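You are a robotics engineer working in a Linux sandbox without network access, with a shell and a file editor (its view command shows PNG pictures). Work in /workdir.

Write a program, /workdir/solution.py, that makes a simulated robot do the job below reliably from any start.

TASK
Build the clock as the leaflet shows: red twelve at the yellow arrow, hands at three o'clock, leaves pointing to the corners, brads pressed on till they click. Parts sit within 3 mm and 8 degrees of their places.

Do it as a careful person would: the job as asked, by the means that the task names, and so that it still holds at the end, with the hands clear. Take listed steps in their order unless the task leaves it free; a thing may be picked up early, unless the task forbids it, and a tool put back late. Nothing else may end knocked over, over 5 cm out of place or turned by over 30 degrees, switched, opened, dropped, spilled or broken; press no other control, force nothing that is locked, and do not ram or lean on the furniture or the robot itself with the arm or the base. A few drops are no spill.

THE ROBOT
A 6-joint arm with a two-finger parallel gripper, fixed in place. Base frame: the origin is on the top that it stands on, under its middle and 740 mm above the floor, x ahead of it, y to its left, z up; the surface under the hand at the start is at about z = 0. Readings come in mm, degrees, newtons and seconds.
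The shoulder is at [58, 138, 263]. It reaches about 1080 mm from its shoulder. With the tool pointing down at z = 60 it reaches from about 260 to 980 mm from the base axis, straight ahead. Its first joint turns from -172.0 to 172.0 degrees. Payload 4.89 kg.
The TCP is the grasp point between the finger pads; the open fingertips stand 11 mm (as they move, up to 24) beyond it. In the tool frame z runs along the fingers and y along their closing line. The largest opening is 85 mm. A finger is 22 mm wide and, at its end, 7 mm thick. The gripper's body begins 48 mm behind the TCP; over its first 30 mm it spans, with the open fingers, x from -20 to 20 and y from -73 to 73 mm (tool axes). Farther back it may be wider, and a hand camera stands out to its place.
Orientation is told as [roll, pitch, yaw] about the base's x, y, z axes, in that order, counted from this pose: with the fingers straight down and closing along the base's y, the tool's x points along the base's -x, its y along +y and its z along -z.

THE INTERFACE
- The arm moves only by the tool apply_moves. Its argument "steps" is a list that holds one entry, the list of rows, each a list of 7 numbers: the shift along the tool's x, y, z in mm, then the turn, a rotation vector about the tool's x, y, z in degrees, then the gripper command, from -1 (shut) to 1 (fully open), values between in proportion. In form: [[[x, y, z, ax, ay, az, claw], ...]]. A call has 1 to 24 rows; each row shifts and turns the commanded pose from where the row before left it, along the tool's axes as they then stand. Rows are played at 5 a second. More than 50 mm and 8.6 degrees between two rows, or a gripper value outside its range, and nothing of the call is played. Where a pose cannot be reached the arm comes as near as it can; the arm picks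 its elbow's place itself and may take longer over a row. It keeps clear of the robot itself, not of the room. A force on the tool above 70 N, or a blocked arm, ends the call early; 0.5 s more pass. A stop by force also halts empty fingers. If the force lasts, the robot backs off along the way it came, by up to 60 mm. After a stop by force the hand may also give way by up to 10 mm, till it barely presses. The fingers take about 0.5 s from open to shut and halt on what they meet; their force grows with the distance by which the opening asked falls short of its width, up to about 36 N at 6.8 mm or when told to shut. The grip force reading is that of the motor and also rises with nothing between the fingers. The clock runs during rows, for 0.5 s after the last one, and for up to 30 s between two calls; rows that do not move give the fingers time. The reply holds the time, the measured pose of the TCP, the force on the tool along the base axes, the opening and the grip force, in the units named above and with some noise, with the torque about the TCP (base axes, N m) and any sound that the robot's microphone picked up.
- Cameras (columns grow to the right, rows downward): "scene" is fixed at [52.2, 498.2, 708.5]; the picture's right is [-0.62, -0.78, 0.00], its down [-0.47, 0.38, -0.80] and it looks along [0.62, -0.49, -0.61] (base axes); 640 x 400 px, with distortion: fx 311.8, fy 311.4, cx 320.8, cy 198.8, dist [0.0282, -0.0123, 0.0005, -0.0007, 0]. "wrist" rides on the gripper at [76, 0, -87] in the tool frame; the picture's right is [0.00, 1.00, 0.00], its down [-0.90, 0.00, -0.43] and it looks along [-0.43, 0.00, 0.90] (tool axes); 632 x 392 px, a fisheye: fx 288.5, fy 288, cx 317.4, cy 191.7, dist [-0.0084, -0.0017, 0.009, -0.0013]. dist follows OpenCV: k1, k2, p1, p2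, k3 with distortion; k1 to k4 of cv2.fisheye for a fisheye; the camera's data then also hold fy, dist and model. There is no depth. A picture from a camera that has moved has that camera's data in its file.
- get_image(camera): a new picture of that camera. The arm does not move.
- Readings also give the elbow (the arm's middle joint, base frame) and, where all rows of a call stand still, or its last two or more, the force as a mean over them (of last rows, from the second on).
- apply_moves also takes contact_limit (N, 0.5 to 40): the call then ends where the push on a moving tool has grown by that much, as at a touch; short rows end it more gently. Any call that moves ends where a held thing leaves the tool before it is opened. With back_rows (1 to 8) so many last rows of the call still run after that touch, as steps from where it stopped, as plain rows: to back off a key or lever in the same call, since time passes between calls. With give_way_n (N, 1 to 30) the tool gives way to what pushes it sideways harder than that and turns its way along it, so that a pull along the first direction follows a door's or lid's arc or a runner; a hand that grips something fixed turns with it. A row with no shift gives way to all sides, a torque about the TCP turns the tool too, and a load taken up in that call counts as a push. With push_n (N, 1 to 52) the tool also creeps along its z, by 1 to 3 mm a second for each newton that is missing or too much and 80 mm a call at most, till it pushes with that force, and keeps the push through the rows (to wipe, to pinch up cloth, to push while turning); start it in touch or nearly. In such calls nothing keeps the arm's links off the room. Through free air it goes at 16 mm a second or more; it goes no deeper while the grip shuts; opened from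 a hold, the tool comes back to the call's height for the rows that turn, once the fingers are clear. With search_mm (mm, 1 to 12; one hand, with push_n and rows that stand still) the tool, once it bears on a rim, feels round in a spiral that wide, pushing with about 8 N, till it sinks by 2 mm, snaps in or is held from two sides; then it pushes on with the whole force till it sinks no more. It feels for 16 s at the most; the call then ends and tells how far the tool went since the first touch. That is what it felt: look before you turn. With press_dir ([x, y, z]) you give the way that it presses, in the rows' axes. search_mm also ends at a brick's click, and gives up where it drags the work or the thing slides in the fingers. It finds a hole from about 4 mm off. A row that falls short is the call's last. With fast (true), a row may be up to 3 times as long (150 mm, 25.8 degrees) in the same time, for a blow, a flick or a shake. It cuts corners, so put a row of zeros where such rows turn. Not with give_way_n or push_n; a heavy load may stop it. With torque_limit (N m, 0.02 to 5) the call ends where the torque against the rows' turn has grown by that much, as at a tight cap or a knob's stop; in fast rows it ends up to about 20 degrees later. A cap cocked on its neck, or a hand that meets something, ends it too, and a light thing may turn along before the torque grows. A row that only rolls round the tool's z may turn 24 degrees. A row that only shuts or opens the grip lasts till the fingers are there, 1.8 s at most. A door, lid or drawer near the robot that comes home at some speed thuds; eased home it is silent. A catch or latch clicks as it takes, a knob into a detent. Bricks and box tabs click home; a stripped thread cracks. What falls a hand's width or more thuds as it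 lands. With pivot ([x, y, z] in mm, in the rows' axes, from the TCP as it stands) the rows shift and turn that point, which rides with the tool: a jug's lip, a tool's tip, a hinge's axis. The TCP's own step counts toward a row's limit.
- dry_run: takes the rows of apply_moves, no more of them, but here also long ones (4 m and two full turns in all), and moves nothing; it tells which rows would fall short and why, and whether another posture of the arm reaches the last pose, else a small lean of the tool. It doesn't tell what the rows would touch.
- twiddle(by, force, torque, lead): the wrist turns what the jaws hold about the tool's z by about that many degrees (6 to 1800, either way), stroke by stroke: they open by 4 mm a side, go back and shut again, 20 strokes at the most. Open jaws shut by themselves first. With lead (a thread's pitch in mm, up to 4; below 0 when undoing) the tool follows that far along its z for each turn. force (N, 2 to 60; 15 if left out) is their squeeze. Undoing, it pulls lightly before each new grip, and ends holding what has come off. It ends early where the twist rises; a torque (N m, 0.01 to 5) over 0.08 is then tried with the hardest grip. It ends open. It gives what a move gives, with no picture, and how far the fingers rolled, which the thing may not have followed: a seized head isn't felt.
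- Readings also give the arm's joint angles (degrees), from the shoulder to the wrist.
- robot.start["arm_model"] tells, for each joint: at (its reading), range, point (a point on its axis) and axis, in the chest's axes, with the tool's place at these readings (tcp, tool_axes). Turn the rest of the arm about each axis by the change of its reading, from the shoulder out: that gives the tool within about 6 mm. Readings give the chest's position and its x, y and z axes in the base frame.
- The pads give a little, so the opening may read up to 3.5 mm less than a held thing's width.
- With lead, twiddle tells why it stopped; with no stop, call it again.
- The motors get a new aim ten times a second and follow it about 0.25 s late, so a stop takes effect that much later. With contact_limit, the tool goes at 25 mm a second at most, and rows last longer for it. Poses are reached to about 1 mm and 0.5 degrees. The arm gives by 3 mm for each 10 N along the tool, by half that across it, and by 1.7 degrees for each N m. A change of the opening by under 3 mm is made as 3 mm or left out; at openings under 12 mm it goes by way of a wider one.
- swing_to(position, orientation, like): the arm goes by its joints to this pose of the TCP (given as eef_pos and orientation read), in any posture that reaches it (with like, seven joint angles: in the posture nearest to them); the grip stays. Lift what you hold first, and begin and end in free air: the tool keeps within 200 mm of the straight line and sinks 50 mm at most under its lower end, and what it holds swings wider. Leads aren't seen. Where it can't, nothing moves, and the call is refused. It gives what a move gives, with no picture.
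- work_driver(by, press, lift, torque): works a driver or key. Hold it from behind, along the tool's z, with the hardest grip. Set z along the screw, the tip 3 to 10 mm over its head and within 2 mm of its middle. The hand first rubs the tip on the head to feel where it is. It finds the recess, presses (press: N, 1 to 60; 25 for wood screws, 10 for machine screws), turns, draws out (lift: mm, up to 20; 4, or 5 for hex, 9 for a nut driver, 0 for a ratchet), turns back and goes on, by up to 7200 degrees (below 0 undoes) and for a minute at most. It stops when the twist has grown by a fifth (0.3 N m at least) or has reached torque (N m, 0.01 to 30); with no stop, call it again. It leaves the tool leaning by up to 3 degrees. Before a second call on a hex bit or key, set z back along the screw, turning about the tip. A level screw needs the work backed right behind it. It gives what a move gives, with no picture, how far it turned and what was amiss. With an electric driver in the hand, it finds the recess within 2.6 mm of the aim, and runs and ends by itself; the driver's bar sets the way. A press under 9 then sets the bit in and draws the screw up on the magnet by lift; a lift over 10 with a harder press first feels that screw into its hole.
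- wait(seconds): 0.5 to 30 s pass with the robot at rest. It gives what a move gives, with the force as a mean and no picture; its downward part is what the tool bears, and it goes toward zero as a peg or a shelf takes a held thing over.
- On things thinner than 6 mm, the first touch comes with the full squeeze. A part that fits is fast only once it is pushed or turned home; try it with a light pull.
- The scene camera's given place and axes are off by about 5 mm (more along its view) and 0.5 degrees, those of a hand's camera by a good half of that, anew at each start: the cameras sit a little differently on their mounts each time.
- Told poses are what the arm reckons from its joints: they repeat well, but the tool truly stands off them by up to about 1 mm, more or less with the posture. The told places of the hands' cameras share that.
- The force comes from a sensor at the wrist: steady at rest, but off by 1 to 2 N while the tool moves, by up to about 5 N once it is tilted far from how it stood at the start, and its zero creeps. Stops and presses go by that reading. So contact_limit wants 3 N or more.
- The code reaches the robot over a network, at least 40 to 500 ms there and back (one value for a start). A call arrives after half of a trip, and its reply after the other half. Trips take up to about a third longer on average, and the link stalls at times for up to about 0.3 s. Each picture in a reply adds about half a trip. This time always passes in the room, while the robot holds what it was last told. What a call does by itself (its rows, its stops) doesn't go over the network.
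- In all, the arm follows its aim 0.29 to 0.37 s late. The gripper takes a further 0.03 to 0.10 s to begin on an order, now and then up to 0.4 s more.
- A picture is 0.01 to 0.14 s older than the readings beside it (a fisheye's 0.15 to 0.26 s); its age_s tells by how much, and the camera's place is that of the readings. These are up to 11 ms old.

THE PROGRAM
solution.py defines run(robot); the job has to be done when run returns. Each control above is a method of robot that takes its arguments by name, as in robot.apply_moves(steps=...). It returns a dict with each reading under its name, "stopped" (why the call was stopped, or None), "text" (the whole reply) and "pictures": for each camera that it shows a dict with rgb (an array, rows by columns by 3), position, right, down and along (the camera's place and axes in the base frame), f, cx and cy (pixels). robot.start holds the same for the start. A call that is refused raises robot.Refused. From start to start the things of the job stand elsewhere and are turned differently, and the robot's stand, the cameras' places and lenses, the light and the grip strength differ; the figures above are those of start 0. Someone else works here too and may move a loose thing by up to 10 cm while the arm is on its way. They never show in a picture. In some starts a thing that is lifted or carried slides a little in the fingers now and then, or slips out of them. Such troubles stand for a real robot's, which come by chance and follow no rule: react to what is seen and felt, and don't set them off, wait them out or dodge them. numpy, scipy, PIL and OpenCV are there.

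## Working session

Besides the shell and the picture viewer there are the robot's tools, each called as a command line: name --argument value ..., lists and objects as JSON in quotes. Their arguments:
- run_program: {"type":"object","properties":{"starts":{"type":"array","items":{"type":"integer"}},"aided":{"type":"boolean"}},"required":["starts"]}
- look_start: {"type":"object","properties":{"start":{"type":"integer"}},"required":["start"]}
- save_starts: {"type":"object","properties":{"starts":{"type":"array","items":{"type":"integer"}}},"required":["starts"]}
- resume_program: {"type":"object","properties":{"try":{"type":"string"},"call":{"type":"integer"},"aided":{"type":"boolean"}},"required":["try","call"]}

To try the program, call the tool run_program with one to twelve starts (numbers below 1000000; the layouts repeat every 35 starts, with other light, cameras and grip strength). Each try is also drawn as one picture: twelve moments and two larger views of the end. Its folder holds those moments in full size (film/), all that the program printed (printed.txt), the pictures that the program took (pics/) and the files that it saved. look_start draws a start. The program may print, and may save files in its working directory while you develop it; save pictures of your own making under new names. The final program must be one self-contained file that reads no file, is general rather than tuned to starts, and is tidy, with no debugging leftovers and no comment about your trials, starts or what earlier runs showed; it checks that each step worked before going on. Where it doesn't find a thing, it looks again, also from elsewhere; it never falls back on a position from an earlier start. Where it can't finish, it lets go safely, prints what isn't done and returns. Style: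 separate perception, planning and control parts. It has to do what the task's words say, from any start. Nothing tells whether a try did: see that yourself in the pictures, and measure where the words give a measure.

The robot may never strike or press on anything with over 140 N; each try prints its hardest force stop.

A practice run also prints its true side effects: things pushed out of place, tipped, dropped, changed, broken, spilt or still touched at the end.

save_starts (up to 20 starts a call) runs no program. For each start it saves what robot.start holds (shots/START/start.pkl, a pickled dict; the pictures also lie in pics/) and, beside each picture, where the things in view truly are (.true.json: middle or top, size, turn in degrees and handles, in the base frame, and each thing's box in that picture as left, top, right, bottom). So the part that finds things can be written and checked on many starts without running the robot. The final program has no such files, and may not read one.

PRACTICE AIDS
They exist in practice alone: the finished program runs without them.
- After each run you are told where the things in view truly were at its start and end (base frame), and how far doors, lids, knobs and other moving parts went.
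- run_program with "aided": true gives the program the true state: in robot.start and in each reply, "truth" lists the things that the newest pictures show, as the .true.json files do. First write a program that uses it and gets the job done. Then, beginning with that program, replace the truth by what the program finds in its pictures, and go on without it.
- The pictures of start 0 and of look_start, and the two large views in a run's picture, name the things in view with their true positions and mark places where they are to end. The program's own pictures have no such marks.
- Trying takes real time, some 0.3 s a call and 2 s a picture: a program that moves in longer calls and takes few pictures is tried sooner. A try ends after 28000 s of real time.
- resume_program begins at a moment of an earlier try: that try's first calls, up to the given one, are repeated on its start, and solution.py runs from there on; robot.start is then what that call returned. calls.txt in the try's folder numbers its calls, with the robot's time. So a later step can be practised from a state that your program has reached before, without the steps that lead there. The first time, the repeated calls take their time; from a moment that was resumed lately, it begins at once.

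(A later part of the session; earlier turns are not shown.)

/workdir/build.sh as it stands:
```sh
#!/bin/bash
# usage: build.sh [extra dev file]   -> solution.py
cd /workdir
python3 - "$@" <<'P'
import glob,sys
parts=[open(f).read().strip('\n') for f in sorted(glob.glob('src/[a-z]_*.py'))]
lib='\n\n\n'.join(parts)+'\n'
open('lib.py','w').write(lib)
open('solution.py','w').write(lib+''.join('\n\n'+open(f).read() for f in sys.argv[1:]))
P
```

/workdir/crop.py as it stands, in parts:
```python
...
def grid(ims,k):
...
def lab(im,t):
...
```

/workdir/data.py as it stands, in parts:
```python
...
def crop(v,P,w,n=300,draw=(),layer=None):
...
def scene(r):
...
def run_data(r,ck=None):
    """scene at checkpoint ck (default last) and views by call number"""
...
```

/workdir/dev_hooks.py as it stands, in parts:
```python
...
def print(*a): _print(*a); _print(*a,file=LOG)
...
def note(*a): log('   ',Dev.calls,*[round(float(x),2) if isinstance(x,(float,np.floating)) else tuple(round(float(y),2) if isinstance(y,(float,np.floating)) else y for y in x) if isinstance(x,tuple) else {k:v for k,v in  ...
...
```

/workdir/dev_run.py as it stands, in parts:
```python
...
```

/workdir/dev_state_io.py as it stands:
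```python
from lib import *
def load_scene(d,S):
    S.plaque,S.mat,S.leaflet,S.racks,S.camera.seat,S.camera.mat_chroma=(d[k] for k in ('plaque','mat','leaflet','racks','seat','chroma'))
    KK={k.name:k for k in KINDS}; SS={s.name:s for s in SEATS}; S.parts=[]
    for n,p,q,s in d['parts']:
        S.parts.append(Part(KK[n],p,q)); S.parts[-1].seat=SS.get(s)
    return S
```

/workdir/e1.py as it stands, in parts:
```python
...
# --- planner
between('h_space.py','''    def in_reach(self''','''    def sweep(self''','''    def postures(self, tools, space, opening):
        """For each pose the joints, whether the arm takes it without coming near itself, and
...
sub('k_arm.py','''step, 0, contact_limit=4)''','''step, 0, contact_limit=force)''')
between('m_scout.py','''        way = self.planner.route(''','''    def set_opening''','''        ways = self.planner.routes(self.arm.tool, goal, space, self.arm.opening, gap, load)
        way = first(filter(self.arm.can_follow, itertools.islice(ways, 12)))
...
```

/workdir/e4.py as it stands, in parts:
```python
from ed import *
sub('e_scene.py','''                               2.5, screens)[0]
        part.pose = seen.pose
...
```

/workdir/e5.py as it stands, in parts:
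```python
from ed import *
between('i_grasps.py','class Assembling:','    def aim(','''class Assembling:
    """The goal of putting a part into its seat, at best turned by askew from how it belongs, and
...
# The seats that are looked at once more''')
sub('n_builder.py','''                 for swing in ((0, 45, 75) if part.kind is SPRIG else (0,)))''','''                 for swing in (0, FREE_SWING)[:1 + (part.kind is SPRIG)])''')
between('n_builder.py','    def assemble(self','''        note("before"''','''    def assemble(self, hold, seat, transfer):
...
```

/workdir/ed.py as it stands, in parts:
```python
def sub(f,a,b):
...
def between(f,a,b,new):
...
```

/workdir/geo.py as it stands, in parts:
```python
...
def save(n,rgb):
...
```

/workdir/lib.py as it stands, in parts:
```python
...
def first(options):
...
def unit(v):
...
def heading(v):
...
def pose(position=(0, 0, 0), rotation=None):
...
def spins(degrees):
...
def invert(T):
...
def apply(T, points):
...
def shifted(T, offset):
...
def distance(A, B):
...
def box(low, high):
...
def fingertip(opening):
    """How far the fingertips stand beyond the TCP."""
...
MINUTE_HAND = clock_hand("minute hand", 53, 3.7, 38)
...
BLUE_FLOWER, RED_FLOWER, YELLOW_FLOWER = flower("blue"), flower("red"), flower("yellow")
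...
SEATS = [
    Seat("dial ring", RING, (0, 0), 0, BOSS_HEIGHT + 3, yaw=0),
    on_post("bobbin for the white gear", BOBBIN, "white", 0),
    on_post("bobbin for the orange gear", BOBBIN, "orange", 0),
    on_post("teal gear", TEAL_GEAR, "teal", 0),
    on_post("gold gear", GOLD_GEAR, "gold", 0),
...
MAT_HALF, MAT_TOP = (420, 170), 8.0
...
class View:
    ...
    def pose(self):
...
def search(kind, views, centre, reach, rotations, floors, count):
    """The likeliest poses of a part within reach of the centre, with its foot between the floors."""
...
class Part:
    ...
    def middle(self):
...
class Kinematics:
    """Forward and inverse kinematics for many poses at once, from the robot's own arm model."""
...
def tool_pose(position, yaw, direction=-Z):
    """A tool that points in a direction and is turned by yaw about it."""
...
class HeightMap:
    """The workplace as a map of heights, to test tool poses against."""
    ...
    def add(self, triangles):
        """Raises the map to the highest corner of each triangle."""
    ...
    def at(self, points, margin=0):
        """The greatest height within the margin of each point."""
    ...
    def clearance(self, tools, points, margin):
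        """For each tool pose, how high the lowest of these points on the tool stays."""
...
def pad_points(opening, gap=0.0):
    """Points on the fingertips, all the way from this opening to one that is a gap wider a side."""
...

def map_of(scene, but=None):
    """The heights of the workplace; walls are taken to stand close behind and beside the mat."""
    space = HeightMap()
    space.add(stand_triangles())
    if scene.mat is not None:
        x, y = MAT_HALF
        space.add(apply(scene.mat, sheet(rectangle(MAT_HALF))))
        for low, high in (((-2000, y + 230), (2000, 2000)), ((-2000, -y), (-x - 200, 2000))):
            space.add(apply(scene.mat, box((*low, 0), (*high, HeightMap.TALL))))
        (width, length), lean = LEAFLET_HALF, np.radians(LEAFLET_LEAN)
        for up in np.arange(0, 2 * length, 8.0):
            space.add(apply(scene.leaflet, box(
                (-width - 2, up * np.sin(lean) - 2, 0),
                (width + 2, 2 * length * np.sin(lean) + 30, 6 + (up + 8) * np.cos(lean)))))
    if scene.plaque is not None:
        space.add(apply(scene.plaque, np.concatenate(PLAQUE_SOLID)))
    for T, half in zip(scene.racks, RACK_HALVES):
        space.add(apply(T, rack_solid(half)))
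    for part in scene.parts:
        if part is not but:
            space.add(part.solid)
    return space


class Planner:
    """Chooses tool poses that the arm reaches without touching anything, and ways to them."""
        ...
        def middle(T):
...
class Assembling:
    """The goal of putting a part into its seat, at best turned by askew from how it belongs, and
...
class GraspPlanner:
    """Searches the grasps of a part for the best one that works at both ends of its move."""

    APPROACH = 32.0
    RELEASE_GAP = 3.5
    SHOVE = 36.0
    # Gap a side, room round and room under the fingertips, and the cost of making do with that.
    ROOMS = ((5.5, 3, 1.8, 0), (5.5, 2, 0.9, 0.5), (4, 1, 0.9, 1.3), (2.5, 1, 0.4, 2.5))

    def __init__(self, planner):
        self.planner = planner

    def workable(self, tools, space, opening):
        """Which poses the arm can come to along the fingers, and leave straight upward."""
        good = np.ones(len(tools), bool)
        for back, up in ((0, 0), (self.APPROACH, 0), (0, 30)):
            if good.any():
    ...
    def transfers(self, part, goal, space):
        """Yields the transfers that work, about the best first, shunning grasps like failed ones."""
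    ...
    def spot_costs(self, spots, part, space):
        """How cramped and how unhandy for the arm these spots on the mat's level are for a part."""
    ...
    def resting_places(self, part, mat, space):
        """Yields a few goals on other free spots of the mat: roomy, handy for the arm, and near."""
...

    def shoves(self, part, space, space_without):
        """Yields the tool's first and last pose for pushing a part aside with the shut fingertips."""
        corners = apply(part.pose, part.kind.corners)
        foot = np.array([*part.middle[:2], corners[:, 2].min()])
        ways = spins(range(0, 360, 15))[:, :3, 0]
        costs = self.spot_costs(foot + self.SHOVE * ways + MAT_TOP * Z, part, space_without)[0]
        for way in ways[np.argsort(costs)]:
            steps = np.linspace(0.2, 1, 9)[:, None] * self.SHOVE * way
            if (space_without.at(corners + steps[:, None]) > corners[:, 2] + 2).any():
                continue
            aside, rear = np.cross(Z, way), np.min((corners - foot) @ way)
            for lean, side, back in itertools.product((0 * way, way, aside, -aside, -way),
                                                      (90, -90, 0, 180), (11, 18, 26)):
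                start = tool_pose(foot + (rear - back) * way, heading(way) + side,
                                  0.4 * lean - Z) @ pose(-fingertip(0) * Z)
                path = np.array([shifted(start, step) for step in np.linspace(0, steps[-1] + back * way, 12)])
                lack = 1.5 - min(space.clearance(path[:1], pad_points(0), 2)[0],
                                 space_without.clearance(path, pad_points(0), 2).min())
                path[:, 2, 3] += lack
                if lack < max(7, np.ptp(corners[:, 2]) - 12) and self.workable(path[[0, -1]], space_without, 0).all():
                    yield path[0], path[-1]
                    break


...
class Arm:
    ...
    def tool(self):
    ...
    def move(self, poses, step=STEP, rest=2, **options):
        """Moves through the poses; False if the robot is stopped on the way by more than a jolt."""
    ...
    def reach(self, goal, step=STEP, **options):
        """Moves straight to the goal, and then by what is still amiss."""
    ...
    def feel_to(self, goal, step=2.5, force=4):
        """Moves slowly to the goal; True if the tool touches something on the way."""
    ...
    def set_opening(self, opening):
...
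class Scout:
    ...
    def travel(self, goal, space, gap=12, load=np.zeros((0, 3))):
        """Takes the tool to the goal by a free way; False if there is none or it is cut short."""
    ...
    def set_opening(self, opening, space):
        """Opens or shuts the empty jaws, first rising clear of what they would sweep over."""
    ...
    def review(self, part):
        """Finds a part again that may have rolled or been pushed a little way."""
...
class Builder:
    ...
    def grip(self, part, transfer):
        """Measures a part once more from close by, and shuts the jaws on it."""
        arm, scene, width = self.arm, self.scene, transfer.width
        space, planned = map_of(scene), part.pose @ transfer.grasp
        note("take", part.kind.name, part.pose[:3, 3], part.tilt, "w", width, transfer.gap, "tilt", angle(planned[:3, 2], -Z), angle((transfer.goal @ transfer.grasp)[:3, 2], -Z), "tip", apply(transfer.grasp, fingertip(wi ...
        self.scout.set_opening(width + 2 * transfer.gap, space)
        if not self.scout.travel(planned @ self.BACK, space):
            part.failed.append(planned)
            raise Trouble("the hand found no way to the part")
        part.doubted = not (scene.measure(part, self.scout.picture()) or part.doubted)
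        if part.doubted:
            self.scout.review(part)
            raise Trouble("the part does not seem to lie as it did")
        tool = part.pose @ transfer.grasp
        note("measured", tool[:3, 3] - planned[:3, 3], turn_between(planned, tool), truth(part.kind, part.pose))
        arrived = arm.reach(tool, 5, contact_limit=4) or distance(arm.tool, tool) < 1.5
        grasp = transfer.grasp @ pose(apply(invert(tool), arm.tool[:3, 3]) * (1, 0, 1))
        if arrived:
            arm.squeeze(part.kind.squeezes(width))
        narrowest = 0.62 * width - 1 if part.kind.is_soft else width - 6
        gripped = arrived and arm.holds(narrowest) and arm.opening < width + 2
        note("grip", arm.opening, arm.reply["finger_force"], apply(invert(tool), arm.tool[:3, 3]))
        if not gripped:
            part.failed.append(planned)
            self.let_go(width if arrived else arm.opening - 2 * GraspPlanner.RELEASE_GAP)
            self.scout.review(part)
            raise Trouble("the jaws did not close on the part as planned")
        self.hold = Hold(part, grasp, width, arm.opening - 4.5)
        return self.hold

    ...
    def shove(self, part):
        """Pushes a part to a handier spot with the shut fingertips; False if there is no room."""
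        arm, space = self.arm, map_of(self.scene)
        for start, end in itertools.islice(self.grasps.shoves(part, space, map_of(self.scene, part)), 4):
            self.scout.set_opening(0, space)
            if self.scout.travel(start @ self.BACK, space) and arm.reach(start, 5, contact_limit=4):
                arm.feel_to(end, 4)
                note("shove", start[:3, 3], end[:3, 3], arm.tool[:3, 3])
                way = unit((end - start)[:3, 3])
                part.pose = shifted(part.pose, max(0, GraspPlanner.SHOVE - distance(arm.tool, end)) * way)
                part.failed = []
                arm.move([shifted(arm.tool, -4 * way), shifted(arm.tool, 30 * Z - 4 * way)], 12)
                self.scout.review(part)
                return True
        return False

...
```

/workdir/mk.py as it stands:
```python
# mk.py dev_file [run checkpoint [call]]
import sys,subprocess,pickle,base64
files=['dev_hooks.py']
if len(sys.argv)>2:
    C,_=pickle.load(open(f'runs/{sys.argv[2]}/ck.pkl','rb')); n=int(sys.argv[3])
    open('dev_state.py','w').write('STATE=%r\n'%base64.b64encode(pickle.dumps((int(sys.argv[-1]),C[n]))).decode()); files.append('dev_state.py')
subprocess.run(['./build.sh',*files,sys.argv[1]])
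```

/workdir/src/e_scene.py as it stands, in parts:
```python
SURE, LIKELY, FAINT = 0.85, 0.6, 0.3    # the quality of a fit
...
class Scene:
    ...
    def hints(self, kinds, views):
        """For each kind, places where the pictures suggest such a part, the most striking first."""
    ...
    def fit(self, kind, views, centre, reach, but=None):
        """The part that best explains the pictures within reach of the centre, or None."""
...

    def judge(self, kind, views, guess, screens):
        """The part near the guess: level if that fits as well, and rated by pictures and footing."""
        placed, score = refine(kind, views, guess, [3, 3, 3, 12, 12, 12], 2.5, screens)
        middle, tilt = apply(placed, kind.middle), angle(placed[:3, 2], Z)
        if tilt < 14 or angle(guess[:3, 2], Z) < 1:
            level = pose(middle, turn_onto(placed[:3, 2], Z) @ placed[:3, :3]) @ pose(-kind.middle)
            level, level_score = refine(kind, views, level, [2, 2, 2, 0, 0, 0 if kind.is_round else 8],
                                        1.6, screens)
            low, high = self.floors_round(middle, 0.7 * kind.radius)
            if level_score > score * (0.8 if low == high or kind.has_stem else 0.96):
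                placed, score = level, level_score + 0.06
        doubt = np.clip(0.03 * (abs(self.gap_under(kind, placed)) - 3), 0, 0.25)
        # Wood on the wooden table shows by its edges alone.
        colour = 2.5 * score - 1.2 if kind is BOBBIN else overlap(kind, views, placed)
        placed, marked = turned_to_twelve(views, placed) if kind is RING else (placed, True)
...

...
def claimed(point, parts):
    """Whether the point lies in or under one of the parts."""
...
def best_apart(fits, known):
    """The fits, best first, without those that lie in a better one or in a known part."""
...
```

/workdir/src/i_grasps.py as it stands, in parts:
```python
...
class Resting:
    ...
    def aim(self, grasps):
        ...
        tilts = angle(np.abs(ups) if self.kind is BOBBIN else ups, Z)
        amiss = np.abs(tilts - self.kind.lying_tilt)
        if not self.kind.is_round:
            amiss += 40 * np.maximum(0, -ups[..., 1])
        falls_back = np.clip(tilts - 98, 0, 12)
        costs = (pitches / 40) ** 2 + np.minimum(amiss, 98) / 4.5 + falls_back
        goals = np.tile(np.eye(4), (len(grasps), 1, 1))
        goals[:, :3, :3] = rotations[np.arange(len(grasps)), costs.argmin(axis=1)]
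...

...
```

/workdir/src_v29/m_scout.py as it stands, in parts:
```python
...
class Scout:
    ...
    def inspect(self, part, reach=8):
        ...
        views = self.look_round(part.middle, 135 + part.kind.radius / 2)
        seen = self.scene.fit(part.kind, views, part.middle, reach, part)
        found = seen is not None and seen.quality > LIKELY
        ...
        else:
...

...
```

```bash
cd /workdir && python3 - <<'E'
from ed import *
between('h_space.py','def map_of(scene, but=None):','    space = HeightMap()','''def map_of(scene, but=None, low=False):
    """The heights of the workplace; walls are taken to stand close behind and beside the mat.

    For what stays low, there is room under the sides of the leaning leaflet."""
''')
between('h_space.py','        for up in np.arange(0, 2 * length, 8.0):','    if scene.plaque is not None:','''        for up in np.arange(0, 2 * length, 8.0):
            top, back = 6 + (up + 8) * np.cos(lean), 2 * length * np.sin(lean) + 30
            half = width - 40 if low and top > 80 else width + 2
            front = up * np.sin(lean) - 2
            space.add(apply(scene.leaflet, box((-half, front, 0),
                                               (half, front + 6 if low and top <= 80 else back, top))))
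''')
between('i_grasps.py','    def shoves(self',None,'''    def shoves(self, part, scene):
        """Yields the tool's first and last pose for pushing a part aside with the shut fingertips."""
        space, low, low_without = map_of(scene, part), map_of(scene, None, True), map_of(scene, part, True)
        corners = apply(part.pose, part.kind.corners)
        foot = np.array([*part.middle[:2], corners[:, 2].min()])
        ways = spins(range(0, 360, 15))[:, :3, 0]
        costs = self.spot_costs(foot + self.SHOVE * ways + MAT_TOP * Z, part, space)[0]
        costs += [np.mean(space.at(corners + self.SHOVE * way, 12) > 60) for way in ways]
        for way in ways[np.argsort(costs)]:
            steps = np.linspace(0.2, 1, 9)[:, None] * self.SHOVE * way
            if (low_without.at(corners + steps[:, None]) > corners[:, 2] + 2).any():
                continue
            aside, rear = np.cross(Z, way), np.min((corners - foot) @ way)
            for (ahead, across), side, back in itertools.product(self.LEANS, (90, -90, 0, 180), (11, 18, 26)):
                start = tool_pose(foot + (rear - back) * way, heading(way) + side,
                                  ahead * way + across * aside - Z) @ pose(-fingertip(0) * Z)
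                path = np.array([shifted(start, step) for step in np.linspace(0, steps[-1] + back * way, 12)])
                lack = 1.5 - min(low.clearance(path[:1], pad_points(0), 2)[0],
                                 low_without.clearance(path, pad_points(0), 2).min())
                path[:, 2, 3] += lack
                if (lack < max(7, np.ptp(corners[:, 2]) - 12) and self.workable(path[[0, -1]], space, 0).all()):
                    yield path[0], path[-1]
                    break
''')
sub('i_grasps.py','''    SHOVE = 36.0
''','''    SHOVE = 36.0
    # How the fingers may lean in a shove: along its way and across it.
    LEANS = ((0, 0), (0.4, 0), (0, 0.4), (0, -0.4), (-0.4, 0), (0, 1), (0, -1), (0, 1.6), (0, -1.6))
''')
between('n_builder.py','        for start, end in itertools.islice(self.grasps.shoves','                self.scout.review(part)\n                return True','''        for start, end in itertools.islice(self.grasps.shoves(part, self.scene), 4):
            self.scout.set_opening(0, space)
            if self.scout.travel(start @ self.BACK @ self.BACK, space):
                if arm.reach(start, 5, contact_limit=4):
                    arm.feel_to(end, 4)
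                    note("shove", start[:3, 3], end[:3, 3], arm.tool[:3, 3])
                    way = unit((end - start)[:3, 3])
                    part.pose = shifted(part.pose, max(0, GraspPlanner.SHOVE - distance(arm.tool, end)) * way)
                    part.failed = []
                    arm.move([shifted(arm.tool, -4 * way)])
                arm.move([arm.tool @ self.BACK @ self.BACK], 12)
''')
E
./build.sh; cat > t5.py <<'E'
import lib; lib.note=lambda *a:None
from data import *
S,V=run_data('040_start11',483); f=[p for p in S.parts if p.kind is YELLOW_FLOWER][0]; P=Planner(Kinematics(V.C[483]['start'])); G=GraspPlanner(P); M=invert(S.mat)
for k in range(6):
    t0=time.time(); space=map_of(S,f)
    t=first(G.transfers(f,Assembling(SEATS[16],S.plaque),space)) or first(t for g in G.resting_places(f,S.mat,space) for t in G.transfers(f,g,space))
    if t: print('grasp'); break
    r=first(G.shoves(f,S))
    if r is None: print('none'); break
    a,b=r; way=unit((b-a)[:3,3]); print(apply(M,f.middle),'tip',apply(M@a,24*Z),'way',M[:3,:3]@way,'dir',(M@a)[:3,2],'%.1fs'%(time.time()-t0))
    f.pose=shifted(f.pose,36*way)
E
OMP_NUM_THREADS=1 python3 t5.py
```

```text
[217.82 253.91   6.46] tip [210.35 225.88   2.83] way [0.26 0.97 0.  ] dir [-0.82  0.22 -0.53] 7.9s
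grasp
```

```bash
cd /workdir && grep "==" runs/040_start13/log.txt | tail -1; python3 mk.py dev_run.py 040_start11 483
```

```text
== #568 end t=1043 cpu=125
```

resume_program --try "040_start11" --call 483 --aided true

```text
start 11: the program ran to its end; ended at 1180 s after 195 calls; force stops 0; side effects: none; picture: runs/041_start11/film.png
truly, at the start (base frame, mm): clock plaque middle [477.0, 88.0, 35.0], turned -135.0 degrees; cream dial ring middle [318.0, -85.0, 12.0], turned -95.0 degrees; short hour hand middle [600.0, 253.0, 13.0], turned -45.0 degrees; long minute hand middle [667.0, 320.0, 12.0], turned -45.0 degrees; gold gear middle [719.0, 144.0, 14.0], turned 103.0 degrees; teal gear middle [654.0, 194.0, 14.0], turned -135.0 degrees; orange gear middle [760.0, 303.0, 14.0], turned 134.0 degrees; wooden bobbin middle [829.0, 216.0, 15.0], turned -49.0 degrees; white gear middle [843.0, 337.0, 11.0], turned -43.0 degrees; wooden bobbin middle [885.0, 234.0, 15.0], turned 19.0 degrees; red cast flower middle [327.0, -354.0, 10.0], turned 149.0 degrees; yellow cast flower middle [522.0, -262.0, 10.0], turned 56.0 degrees; red cast flower middle [387.0, -316.0, 16.0], turned -10.0 degrees; blue cast flower middle [470.0, -131.0, 28.0], turned -135.0 degrees; green leaf sprig middle [209.0, -158.0, 26.0], turned 135.0 degrees; green leaf sprig middle [258.0, -207.0, 26.0], turned 135.0 degrees
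truly, at the end (base frame, mm): clock plaque middle [478.0, 88.0, 35.0], turned -135.0 degrees; cream dial ring middle [477.0, 88.0, 32.0], turned -136.0 degrees; short hour hand middle [468.0, 79.0, 43.0], turned 134.0 degrees; long minute hand middle [494.0, 72.0, 51.0], turned -135.0 degrees; gold gear middle [583.0, 121.0, 34.0], turned 104.0 degrees; teal gear middle [504.0, 196.0, 34.0], turned -121.0 degrees; orange gear middle [537.0, 153.0, 47.0], turned 118.0 degrees; white gear middle [565.0, 79.0, 47.0], turned -88.0 degrees; wooden bobbin middle [538.0, 153.0, 35.0], turned 22.0 degrees; red cast flower middle [387.0, 93.0, 30.0], turned 117.0 degrees; yellow cast flower middle [390.0, 38.0, 30.0], turned 178.0 degrees; red cast flower middle [428.0, -1.0, 30.0], turned 32.0 degrees; blue cast flower middle [484.0, -3.0, 30.0], turned -150.0 degrees; green leaf sprig middle [453.0, -54.0, 28.0], turned 180.0 degrees; green leaf sprig middle [335.0, 65.0, 28.0], turned 93.0 degrees; silver brad middle [583.0, 120.0, 47.0], turned -135.0 degrees
BUILT
```

```bash
cd /workdir && python3 sl.py 041_start11; python3 sl.py 040_start1{2,4,6} | awk '{n=gsub(/\|/,"|"); m=gsub(/ h[0-9]/,"&"); if (n>1||m>1||/</) print}'
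```

```text
041_start11 
#484 yellow flower: shove shove | T179 w35 37>60 s0 g34.8/22.1 down | T53 w35 17>36 s0 g34.8/21.3 [ 0.3 0.5 -0.5 y+0.0 t2/0] h1.87 
#565 lower red flower: | T61 w35 13>48 s0 g34.8/21.4 [ 1.8 -0.5 -0.7 y+0.0 t8/0] h1.9 
#595 upper leaves: | T0 w44 18>18 s0 g35.9/5.1 [-0.2 -0.8 0.7 y+2.6 t1/0] h1.94 
#625 lower leaves: | T0 w16 0>0 s0 g13.1/6.6 [ 0.5 0.9 -0.3 y+1.1 t0/0] h2.06 
#655 audit: <BUILT> 
#676 end: 
#384 brad of the white gear: | T0 w16 0>0 s0 g15.6/25.4 [none] h4.03 h1.53 
#419 brad of the orange gear: | T0 w16 6>6 s0 g15.1/24.7 [none] h3.13 [none] h0.61 
#596 lower leaves: | T89 w43 6>6 s0 (left) g33.6/2.1 down | T90 w43 60>30 s8 (left) g32.4/0.9 [ 1.4 0.3 -0.6 y-0.6 t5/0] h7.76 | T0 w43 24>24 s0 g33.1/1.8 (left) [0.3 2. 0.8 y-0.8 t4/0] [ 1.  2.3 -0.6 y+0.1 t4/0] h11.85 [ 2.1 3.4 -3.5 y-1.6 t7/0] h7.35 h2.35 | T0 w44 30>30 s0 <the part does not seem to lie as it did> | T37 w16 27>12 s3 g13.7/7.3 [ 0. -0.1 0.9 y-0.2 t1/0] h2.91 
#734 audit: <BUILT> 
#371 brad of the orange gear: | T0 w16 6>6 s0 <the part does not seem to lie as it did> | T0 w16 0>0 s0 g15.7/38.0 [none] h2.04 
#410 brad of the hands: <there is no way to grip the part> | T0 w16 0>0 s0 g16.0/37.8 [-87.6 14.  17.4 y+0.0 t0/0] h1.44 
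#444 blue flower: | T61 w35 21>42 s0 g35.3/30.5 [0.4 0. 0.1 y+0.0 t11/0] h14.29 h3.49 
#529 upper leaves: | T0 w43 18>18 s0 g33.6/1.7 [ 2.1 -0.1 0.5 y+1.8 t0/0] h2.09 | T0 w16 0>0 s0 g13.7/8.0 turned 
#584 lower leaves: | T90 w6 1>0 s0 g5.3/5.9 down | T90 w43 60>30 s7 (left) g33.6/2.4 [-0.4 -1.2 1.  y+2.9 t0/0] h6.48 | T0 w16 12>12 s0 g13.7/7.7 turned 
#654 audit: <BUILT> 
#386 brad of the white gear: | T0 w16 0>0 s0 g15.6/19.6 [none] h9.58 h5.48 h5.38 [none] h8.35 h6.35 h6.25 [none] h9.06 h6.16 h5.26 h4.86 h0.86 
#441 brad of the orange gear: | T0 w16 0>0 s0 g16.0/20.1 <the part has slipped out of the fingers> | T0 w16 0>0 s0 <the part does not seem to lie as it did> | T0 w16 0>0 s0 g15.6/19.6 [none] h1.0 
#591 lower red flower: | T0 w35 18>18 s0 g34.0/19.1 [ 0.3 -0.3 0.1 y+0.0 t1/0] h12.76 h0.66 
#645 lower leaves: | T91 w43 49>42 s8 (left) g33.3/2.0 [0.1 0.4 0.3 y+0.8 t1/0] h7.49 | T0 w16 12>12 s0 g13.6/4.7 turned 
#703 audit: <BUILT> 
```

```bash
cd /workdir && python3 mk.py dev_run.py 040_start13 568;  sed -n '/brad of the white gear t=/,/brad of the hands t=/p' runs/040_start16/log.txt | cut -c1-170 | grep -v "plaque\|before\|after" | head -60; sed -n '/brad of the hands t=/,/blue flower t=/p' runs/040_start14/log.txt | cut -c1-170 | head -8
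```

```text
== #386 brad of the white gear t=577 cpu=85
    386 take brad [ 496.73 -103.88    8.05] 0.0 w 16 5.5 tilt 0.0 0.11 tip [0.  0.  1.5] short 0.0
    390 measure 1.19 [ 0.71  0.09 -1.31] 0.0
    390 measured [ 0.11  0.39 -0.05] [ 0.  0. -0.] T:none
    392 grip 15.6 19.6 [-0.17  0.43  0.34]
    399 in hand 0.36 0.41 [-3.07  0.01  0.  ] -0.0 [ 0.32  0.06 -4.81] [ 0.  -1.4 -0. ]
    400 above [-0.73  0.13]
    401 height 9.58 1.6 [-0.1  0.3  0.1]
    402 height 5.48 1.6 [ 0.6 -0.1  1.1]
    403 height 5.38 1.6 [ 0.3 -0.1  1.5]
    407 in hand 0.19 0.22 [-1.59  0.    0.  ] 0.0 [ 1.04  0.01 -2.41] [ 0.   -5.9  -0.02]
    409 above [-0.42 -0.18]
    410 height 8.35 1.6 [-0.1  0.2 -0.2]
    411 height 6.35 1.6 [0.5 0.3 1.1]
    412 height 6.25 1.6 [0.9 0.2 1.5]
    416 in hand 0.26 0.31 [-0.92 -0.03  0.  ] 0.0 [ 0.88  0.   -0.74] [ 0.   -7.63 -0.03]
    418 above [-0.39 -0.05]
    419 height 9.06 1.6 [ 1.  -0.6 -0.2]
    420 height 6.16 1.6 [ 2.3 -1.1  1.3]
    421 height 5.26 1.6 [0.3 0.1 1.8]
    422 height 4.86 1.6 [-2.8 -2.4 10.3]
    423 height 0.86 1.6 [-3.   0.5  7.8]
    426 on seat 0.83 [-0.11  0.22  1.09] [ -0.15  -0.01 149.99]
    433 on seat 0.83 [0.26 0.31 0.3 ] [ -0.15  -0.01 150.09]
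    433 seated T:none T:none
    438 press 15 0.62
   #439 {'push_n': 28} [529.7, 43.3, 90.0] F [-4.6, 0.1, 27.0] op 0.0 10.7 {'heard': 'snap'}
    439 press 28 -0.38
== #441 brad of the orange gear t=649 cpu=88
    441 take brad [581.4  -19.08   8.  ] 0.0 w 16 5.5 tilt 0.0 0.11 tip [0.  0.  1.5] short 0.0
    445 measure 1.24 [ 1.45 -0.16 -2.32] 0.0
    445 measured [0.25 0.15 0.  ] [0. 0. 0.] T:none
    447 grip 16.0 20.1 [-0.11  0.17 -0.36]
brad of the orange gear: the part has slipped out of the fingers
    455 take brad [630.57  64.99   8.05] 0.0 w 16 5.5 tilt 0.0 0.11 tip [0.  0.  1.5] short 0.0
    459 measure 0.12 [2.21 1.95 1.37] 21.91
brad of the orange gear: the part does not seem to lie as it did
    474 take brad [678.99  96.49   7.69] 0.0 w 16 5.5 tilt 0.0 0.11 tip [0.  0.  1.5] short 0.0
    478 measure 1.32 [ 1.29  0.36 -2.42] 0.0
    478 measured [-0.14  0.29  0.31] [-0.  0.  0.] T:none
    480 grip 15.6 19.6 [-0.14 -0.28 -0.56]
    487 in hand 0.42 0.46 [0.23 0.03 0.  ] 0.0 [0.25 0.01 0.35] [ 0.   -1.96  0.  ]
    489 above [-0.12  0.44]
    490 height 1.0 1.6 [ 0.6 -1.2  0.1]
    493 on seat 1.25 [-0.36  0.14  1.37] [ -0.14  -0.03 135.01]
    493 seated T:none T:none
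    498 press 15 -0.46
   #499 {'push_n': 28} [502.0, 117.9, 90.1] F [-7.5, 0.4, 27.8] op 0.0 9.9 {'heard': 'snap'}
    499 press 28 -1.16
== #501 brad of the hands t=745 cpu=92
== #410 brad of the hands t=593 cpu=87
brad of the hands: there is no way to grip the part
    417 take brad [509.14 -26.     8.19] 0.0 w 16 5.5 tilt 0.0 0.04 tip [ 5.3 -5.3  1.5] short 0.0
    421 measure 0.86 [-0.06 -0.1  -0.18] 0.0
    421 measured [-0.22 -0.23 -0.19] [ 0.  0. -0.] T:none
    423 grip 16.0 37.8 [-0.03  0.08 -0.46]
    427 plaque 0.83 [ 0.17 -0.23  0.36]
    430 plaque 0.83 [ 0.09 -0.01 -0.01]
```

resume_program --try "040_start13" --call 568 --aided true

```text
start 13: the program ran to its end; ended at 1571 s after 261 calls; force stops 0; side effects: none; picture: runs/042_start13/film.png
truly, at the start (base frame, mm): clock plaque middle [442.0, 53.0, 35.0], turned -135.0 degrees; cream dial ring middle [283.0, -120.0, 12.0], turned -95.0 degrees; short hour hand middle [565.0, 218.0, 13.0], turned -45.0 degrees; long minute hand middle [632.0, 285.0, 12.0], turned -45.0 degrees; gold gear middle [682.0, 95.0, 14.0], turned -135.0 degrees; teal gear middle [619.0, 159.0, 14.0], turned -135.0 degrees; orange gear middle [784.0, 119.0, 14.0], turned 170.0 degrees; white gear middle [834.0, 254.0, 14.0], turned 22.0 degrees; wooden bobbin middle [683.0, 284.0, 15.0], turned -19.0 degrees; red cast flower middle [385.0, -216.0, 28.0], turned -135.0 degrees; yellow cast flower middle [290.0, -381.0, 14.0], turned 50.0 degrees; red cast flower middle [349.0, -295.0, 24.0], turned 50.0 degrees; blue cast flower middle [435.0, -166.0, 28.0], turned -135.0 degrees; green leaf sprig middle [173.0, -193.0, 26.0], turned 135.0 degrees; green leaf sprig middle [181.0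, -322.0, 12.0], turned -112.0 degrees; silver brad middle [584.0, 34.0, 14.0], turned 171.0 degrees
truly, at the end (base frame, mm): clock plaque middle [442.0, 53.0, 35.0], turned -135.0 degrees; cream dial ring middle [443.0, 52.0, 32.0], turned -136.0 degrees; short hour hand middle [432.0, 44.0, 42.0], turned 133.0 degrees; long minute hand middle [593.0, 232.0, 12.0], turned -54.0 degrees; gold gear middle [548.0, 85.0, 34.0], turned -135.0 degrees; teal gear middle [468.0, 161.0, 34.0], turned -135.0 degrees; orange gear middle [502.0, 118.0, 47.0], turned 170.0 degrees; wooden bobbin middle [530.0, 43.0, 34.0], turned -82.0 degrees; white gear middle [530.0, 43.0, 47.0], turned -3.0 degrees; wooden bobbin middle [502.0, 118.0, 34.0], turned -23.0 degrees; red cast flower middle [385.0, -216.0, 28.0], turned -135.0 degrees; yellow cast flower middle [290.0, -382.0, 14.0], turned 50.0 degrees; red cast flower middle [349.0, -295.0, 24.0], turned 50.0 degrees; blue cast flower middle [435.0, -166.0, 28.0], turned -135.0 degrees; green leaf sprig middle [173.0, -193.0, 26.0], turned 135.0 degrees; green leaf sprig middle [181.0, -322.0, 12.0], turned -112.0 degrees
minute hand: the part does not seem to lie as it did
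minute hand: the jaws did not close on the part as planned
minute hand: the jaws did not close on the part as planned
minute hand: the jaws did not close on the part as planned
minute hand: the jaws did not close on the part as planned
minute hand: the jaws did not close on the part as planned
minute hand: the jaws did not close on the part as planned
minute hand: the jaws did not close on the part as planned
minute hand: the jaws did not close on the part as planned
minute hand: the jaws did not close on the part as planned
minute hand: the jaws did not close on the part as planned
minute hand: the part does not seem to lie as it did
minute hand: the jaws did not close on the part as planned
FAILED the minute hand could not be put in place
```

```bash
cd /workdir && python3 sl.py 042_start13
```

```text
042_start13 
#569 minute hand: | T169 w14 14>60 s0 g13.6/21.8 down | T0 w14 0>0 s0 <the part does not seem to lie as it did> | T0 w14 0>0 s0 g0.0/16.2 <the jaws did not close on the part as pl> | T0 w14 0>0 s0 g0.0/17.8 <the jaws did not close on the part as pl> | T0 w14 0>0 s0 g0.0/18.0 <the jaws did not close on the part as pl> | T0 w14 0>0 s0 g0.0/17.0 <the jaws did not close on the part as pl> | T0 w14 0>0 s0 g0.0/16.4 <the jaws did not close on the part as pl> shove | T0 w14 0>0 s0 g0.0/15.5 <the jaws did not close on the part as pl> | T0 w14 0>0 s0 g0.0/17.0 <the jaws did not close on the part as pl> | T0 w14 0>0 s0 g0.0/16.8 <the jaws did not close on the part as pl> | T0 w14 12>12 s0 g0.0/17.0 <the jaws did not close on the part as pl> | T0 w14 0>0 s0 g0.0/17.9 <the jaws did not close on the part as pl> shove | T0 w14 0>0 s0 <the part does not seem to lie as it did> | T0 w14 0>0 s0 g0.0/17.6 <the jaws did not close on the part as pl> <FAILED the minute hand could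 not be put > 
#827 end: 
```

```bash
cd /workdir && cut -c1-190 runs/042_start13/log.txt | head -24; cat > t1.py <<'E'
import lib; lib.note=lambda *a:None
from data import *
S,V=run_data('042_start13'); f=[p for p in S.parts if p.kind is MINUTE_HAND][0]; print(f.pose,f.quality)
ns=V.numbers[-3:]+V.numbers[3:6]; print(V.numbers[:12])
save('v/a.png',grid([lab(crop(V[n],f.middle,110,330,[(f.kind,f.pose)] if k<3 else []),str(n)) for k,n in enumerate(ns)],3))
E
OMP_NUM_THREADS=1 python3 t1.py
```

```text
== #569 minute hand t=1044 cpu=1
    576 take minute hand [642.53 214.11  16.93] 169.45 w 14 5.5 tilt 14.19 60.0 tip [1.93 7.21 2.82] short 0.0
    581 measure 1.37 [-0.02  0.11  0.01] 0.5
    581 gap -1.25
    581 measured [-0.14 -0.05  0.02] [-0.28 -0.35  0.21] T:[ 0.4 -0.5  0.8] yaw-0.3 tilt 170/170
    583 grip 13.6 21.8 [-0.13 -0.29 -0.75]
    587 set down [603.46 258.83  58.55] 95.8
    596 take minute hand [618.26 251.35   6.32] 0.0 w 14 5.5 tilt 0.0 0.04 tip [0. 0. 3.] short 0.0
    601 measure 0.6 [ 1.38 -0.08 -2.82] 1.02
minute hand: the part does not seem to lie as it did
    608 take minute hand [616.82 250.69   7.01] 0.0 w 14 5.5 tilt 0.0 0.04 tip [0. 0. 2.] short 0.0
    612 measure 0.66 [ 0.49 -0.06 -0.52] 0.37
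    612 measured [ 0.33 -0.02  0.99] [ 0.   -0.    0.46] T:[-5.4 -5.2 -0.4] yaw-179.6 tilt 0/0
    614 grip 0.0 16.2 [-0.11 -0.43 -0.21]
minute hand: the jaws did not close on the part as planned
    623 take minute hand [617.69 251.11   6.69] 0.0 w 14 5.5 tilt 0.0 0.04 tip [0. 0. 4.] short 0.0
    628 measure 0.68 [-0.28 -0.08  0.05] 0.24
    628 measured [-0.84  0.39  1.31] [-0.    0.   -0.46] T:[-5.2 -5.9 -0.4] yaw+180.0 tilt 0/0
    632 grip 0.0 17.8 [-0.61  0.49 -0.21]
minute hand: the jaws did not close on the part as planned
    641 take minute hand [619.78 252.35   6.76] 0.0 w 14 5.5 tilt 0.0 0.04 tip [0. 0. 4.] short 0.0
    645 measure 0.66 [-1.11 -0.51 -0.1 ] 0.46
    645 measured [-1.88 -0.58  1.24] [ 0.   -0.   -0.04] T:[-6.1 -6.4 -0.4] yaw-179.3 tilt 0/0
    647 grip 0.0 18.0 [-0.49  0.36 -0.61]
[[ -0.58  -0.81   0.   617.91]
 [  0.81  -0.58  -0.   251.32]
 [  0.     0.     1.     6.03]
 [  0.     0.     0.     1.  ]] 0.6673680124659407
[572, 576, 581, 593, 596, 601, 605, 608, 612, 620, 623, 628]
```

View /workdir/v/a.png

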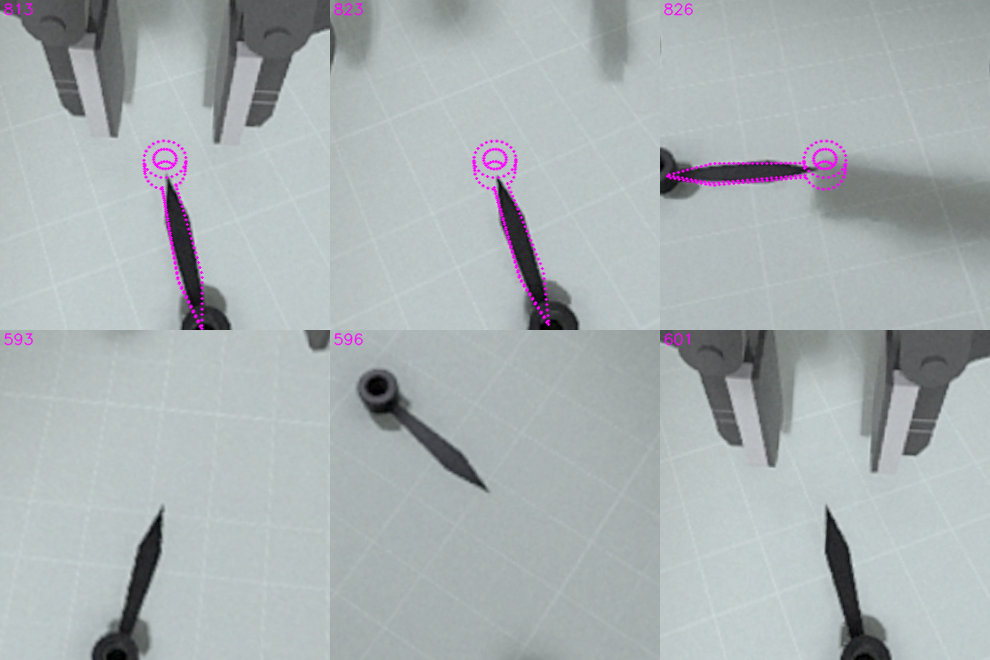

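```bash
cd /workdir && python3 - <<'E'
from ed import *
sub('i_grasps.py','''        amiss = np.abs(tilts - self.kind.lying_tilt)
        if not self.kind.is_round:
            amiss += 40 * np.maximum(0, -ups[..., 1])
        falls_back = np.clip(tilts - 98, 0, 12)
        costs = (pitches / 40) ** 2 + np.minimum(amiss, 98) / 4.5 + falls_back
''','''        amiss = np.minimum(np.abs(tilts - self.kind.lying_tilt), 98) / 4.5
        falls_back = np.clip(tilts - 98, 0, 12)
        on_its_tip = 8 * np.maximum(0, -ups[..., 1]) * (not self.kind.is_round)
        costs = (pitches / 40) ** 2 + amiss + falls_back + on_its_tip
''')
sub('e_scene.py','''    def judge(self, kind''','''    def refit(self, part, views, reach):
        """A known part as the pictures show it now, or None; if in doubt, it is sought more widely."""
        kind, others = part.kind, [other for other in self.parts if other is not part]
        fits = [self.fit(kind, views, part.middle, reach, part)]
        if fits[0] is None or fits[0].quality < SURE:
            near = [hint for hint in self.hints([kind], views)[kind]
                    if np.linalg.norm(hint - part.middle) < 80 and not claimed(hint, others)]
            fits += [self.fit(kind, views, hint, 11, part) for hint in near[:4]]
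        return first(best_apart(filter(None, fits), others))

    def judge(self, kind''')
sub('m_scout.py','seen = self.scene.fit(part.kind, views, part.middle, reach, part)','seen = self.scene.refit(part, views, reach)')
E
cat > t6.py <<'E'
import glob,re
for f in sorted(glob.glob('runs/03[01]*/log.txt')+glob.glob('runs/04*/log.txt')):
    L=open(f).read().split('\n'); name=''
    for i,l in enumerate(L):
        m=re.search(r' take (\w+ ?\w*) \[',l)
        if m: name=m[1]
        m=re.search(r'in hand ([\d.]+) ([\d.]+) \[(.*?)\] \S+ \[(.*?)\]',l)
        if m:
            a=[float(x) for x in m[3].split()]; b=[float(x) for x in m[4].split()]
            if (abs(a[0])>1.2 or b[2]<-2.5) and 'leaf' not in name:
                print(f.split('/')[1],name,m[1],m[2],a[0],b[0],b[2],'|',L[i-1].split('T:')[-1][:18],'|',[x.split()[2] for x in L[i+1:i+7] if ' height ' in x])
E
python3 t6.py
```

```text
030_start0 red flower 0.49 0.53 1.3 0.51 0.43 | [0.2 0.2 0.3] yaw+ | ['12.7']
031_start0 bobbin 0.52 0.57 1.52 0.91 1.51 | [-0.4  0.4 -1.2] y | ['1.96']
031_start0 bobbin 0.57 0.55 2.86 0.75 3.46 | [-2.1  0.3 -0.3] y | ['1.65']
031_start0 hour hand 0.28 0.53 -2.95 1.31 -7.16 | [0.5 2.  8.1] yaw- | ['20.65', '19.95', '10.85']
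031_start2 orange gear 0.3 0.29 -1.44 -0.94 -0.47 | [0.6 0.3 0.5] yaw+ | ['1.09']
031_start2 hour hand 0.48 0.53 -1.85 0.67 -2.74 | [ 0.2  1.6 -0.6] y | ['1.13']
031_start7 hour hand 0.44 0.49 -1.09 1.32 -2.59 | [0.2 0.7 0.2] yaw- | ['24.48']
031_start7 red flower 0.61 0.6 1.94 -0.04 1.36 | [-2.  -0.4 -0.6] y | ['1.01']
031_start7 yellow flower 0.51 0.52 -1.33 0.15 -1.36 | [-0.   0.6  0.4] y | ['14.22']
031_start8 dial ring 0.52 0.52 -1.29 -1.23 -0.11 | [0.  0.  0.5] yaw- | ['6.16']
031_start8 hour hand 0.46 0.5 -1.53 0.67 -2.05 | [ 0.8 -0.1 -0.6] y | ['1.68']
040_start11 hour hand 0.46 0.56 -1.34 1.66 -2.88 | [-0.5  1.8  2.9] y | ['26.27', '26.17']
040_start12 dial ring 0.53 0.57 -1.99 -1.93 1.15 | [ 1.1  0.6 -0.3] y | ['5.94']
040_start12 hour hand 0.45 0.47 1.36 1.22 1.0 | [-0.3 -0.8  0.2] y | ['2.03']
040_start12 brad 0.29 0.27 1.21 -0.03 1.72 | none | ['4.03', '1.53']
040_start14 hour hand 0.48 0.55 -1.39 0.67 -2.15 | [-0.4  2.8  0.3] y | ['1.64']
040_start14 minute hand 0.44 0.52 -0.63 1.22 -2.51 | [0.4 0.1 0.6] yaw+ | ['1.17']
040_start16 bobbin 0.57 0.53 1.61 0.45 1.81 | [-0.8  0.6 -2. ] y | ['1.47']
040_start16 brad 0.36 0.41 -3.07 0.32 -4.81 | none | ['9.58', '5.48', '5.38']
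040_start16 brad 0.19 0.22 -1.59 1.04 -2.41 | none | ['8.35', '6.35', '6.25']
```

```bash
cd /workdir && ./build.sh; for r in 030_start0 031_start{0,2,4,7,8,9} 040_start1{1,2,3,4,6}; do for h in hour minute; do sed -n "/== .* $h hand t=/,/== /p" runs/$r/log.txt | grep -E "take|in hand|after|height" | head -4 | cut -c1-150 | awk -v r=$r '{ if($2=="take") printf "%s %s tip %s%s%s%s ", r,$3,$(NF-5),$(NF-4),$(NF-3),$(NF-2); else if ($2=="in") {sub(/^ *[0-9]+ in hand/,""); sub(/\] \[.*/,"]"); printf "%s",$0} else if ($2=="after") {sub(/.*T:/,""); sub(/yaw.*/,""); printf " after %s",$0} else printf " h%s @%s",$3,$1} END {print ""}'; done; done | tr -s ' ' | sort -k2,2
```

```text
031_start0 hour tip tip[0.0.1.] 0.28 0.53 [-2.95 0.07 0. ] -6.75 [ 1.31 0.29 -7.16] after [ 1.8 -0.2 -1.5] h20.65 @198
031_start2 hour tip tip[0.0.2.] 0.48 0.53 [-1.85 0.07 0. ] -9.78 [ 0.67 0.1 -2.74] after [-0.9 -0.6 -0.6] h1.13 @215
031_start4 hour tip tip[0.0.1.] 0.51 0.55 [-0.69 0.16 0. ] -6.38 [ 0.25 0.16 -0.54] after [ 0.1 -0.1 0.2] h2.66 @209
031_start7 hour tip tip[0.0.3.] 0.44 0.49 [-1.09 0.08 0. ] -0.82 [ 1.32 0.07 -2.59] after [-0.8 0.5 0.2] h24.48 @223
031_start8 hour tip tip[0.0.1.] 0.46 0.5 [-1.53 0.1 0. ] -0.82 [ 0.67 0.07 -2.05] after [-0.7 -0.4 -0.6] h1.68 @202
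031_start9 hour tip tip[0.0.1.] 0.51 0.61 [-0.46 -0.09 0. ] -6.26 [ 1.25 -0.17 -0.98] after [-0.2 1.2 0.6] h2.1 @217
040_start11 hour tip tip[0.0.1.] 0.46 0.56 [-1.34 -0.12 0. ] -6.0 [ 1.66 -0.18 -2.88] after [-1.4 0.5 2.9] h26.27 @258
040_start12 hour tip tip[0.0.1.] 0.45 0.47 [1.36 0.04 0. ] -0.84 [1.22 0. 1. ] after [ 1.1 -1. 0.2] h2.03 @302
040_start13 hour tip tip[0.0.2.] 0.52 0.54 [-0.48 0.23 0. ] -2.59 [ 0.32 0.23 -0.38] after [-0.2 -0.8 -0.3] h1.98 @244
040_start14 hour tip tip[0.0.2.] 0.48 0.55 [-1.39 0.13 0. ] -10.35 [ 0.67 0.15 -2.15] after [-0.9 0.4 0.3] h1.64 @258
040_start16 hour tip tip[0.0.1.] 0.5 0.57 [-1. 0.17 0. ] -5.39 [ 0.48 0.19 -0.66] after [-1. -0.6 0.6] h0.82 @304
031_start0 minute tip tip[0.0.1.] 0.51 0.53 [0.55 0.24 0. ] -5.55 [ 1.27 0.22 -0.48] after [ 0.7 -0.8 0.2] h1.75 @220
031_start2 minute tip tip[0.0.2.] 0.54 0.56 [-0.12 0.15 0. ] -6.44 [ 1.09 0.17 -1.38] after [ 0.2 -0.3 -0.4] h13.82 @236
031_start4 minute tip tip[0.0.2.] 0.59 0.62 [0.15 0.12 0. ] -6.61 [ 0.66 0.1 -0.11] after [ 1.1 -0.2 0.2] h2.58 @229
031_start7 minute tip tip[0.0.3.] 0.51 0.55 [-0.96 0.2 0. ] -0.04 [ 0.62 0.26 -2.19] after [-1.2 0.2 -0.1] h1.43 @252
031_start8 minute tip tip[0.0.1.] 0.43 0.43 [-1.1 0.28 0. ] -5.0 [ 0.08 0.27 -1.1 ] after [ 0.4 -0.8 -0.4] h2.43 @220
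031_start9 minute tip tip[0.0.2.] 0.54 0.56 [-0.63 0.01 0. ] -6.44 [ 0.5 0.01 -1.02] after [-0.6 -0.2 -0.7] h2.37 @237
040_start11 minute tip tip[0.0.2.] 0.47 0.49 [-0.24 -0.26 0. ] 5.7 [ 0.77 -0.26 -0.92] after [-0.5 0. -0.2] h1.77 @296
040_start12 minute tip tip[0.0.2.] 0.49 0.5 [ 0.6 -0.22 0. ] 2.3 [ 1.15 -0.22 -0.36] after [ 0.2 0.6 -0.3] h2.48 @325
040_start13 minute tip tip[0.0.2.] 040_start13 minute tip tip[-0.040.155.99] 040_start13 minute tip tip[0.040.155.99] 040_start13 minute tip tip[0.070.256.99] 
040_start14 minute tip tip[0.0.2.] 0.44 0.52 [-0.63 0.2 0. ] -0.31 [ 1.22 0.29 -2.51] after [-0.2 -0.2 0.5] h1.17 @279
040_start16 minute tip tip[0.0.2.] 0.53 0.54 [-0.31 0.28 0. ] -2.43 [ 0.61 0.33 -1.3 ] after [ 0.9 -0.6 -1.3] h1.0 @326
```

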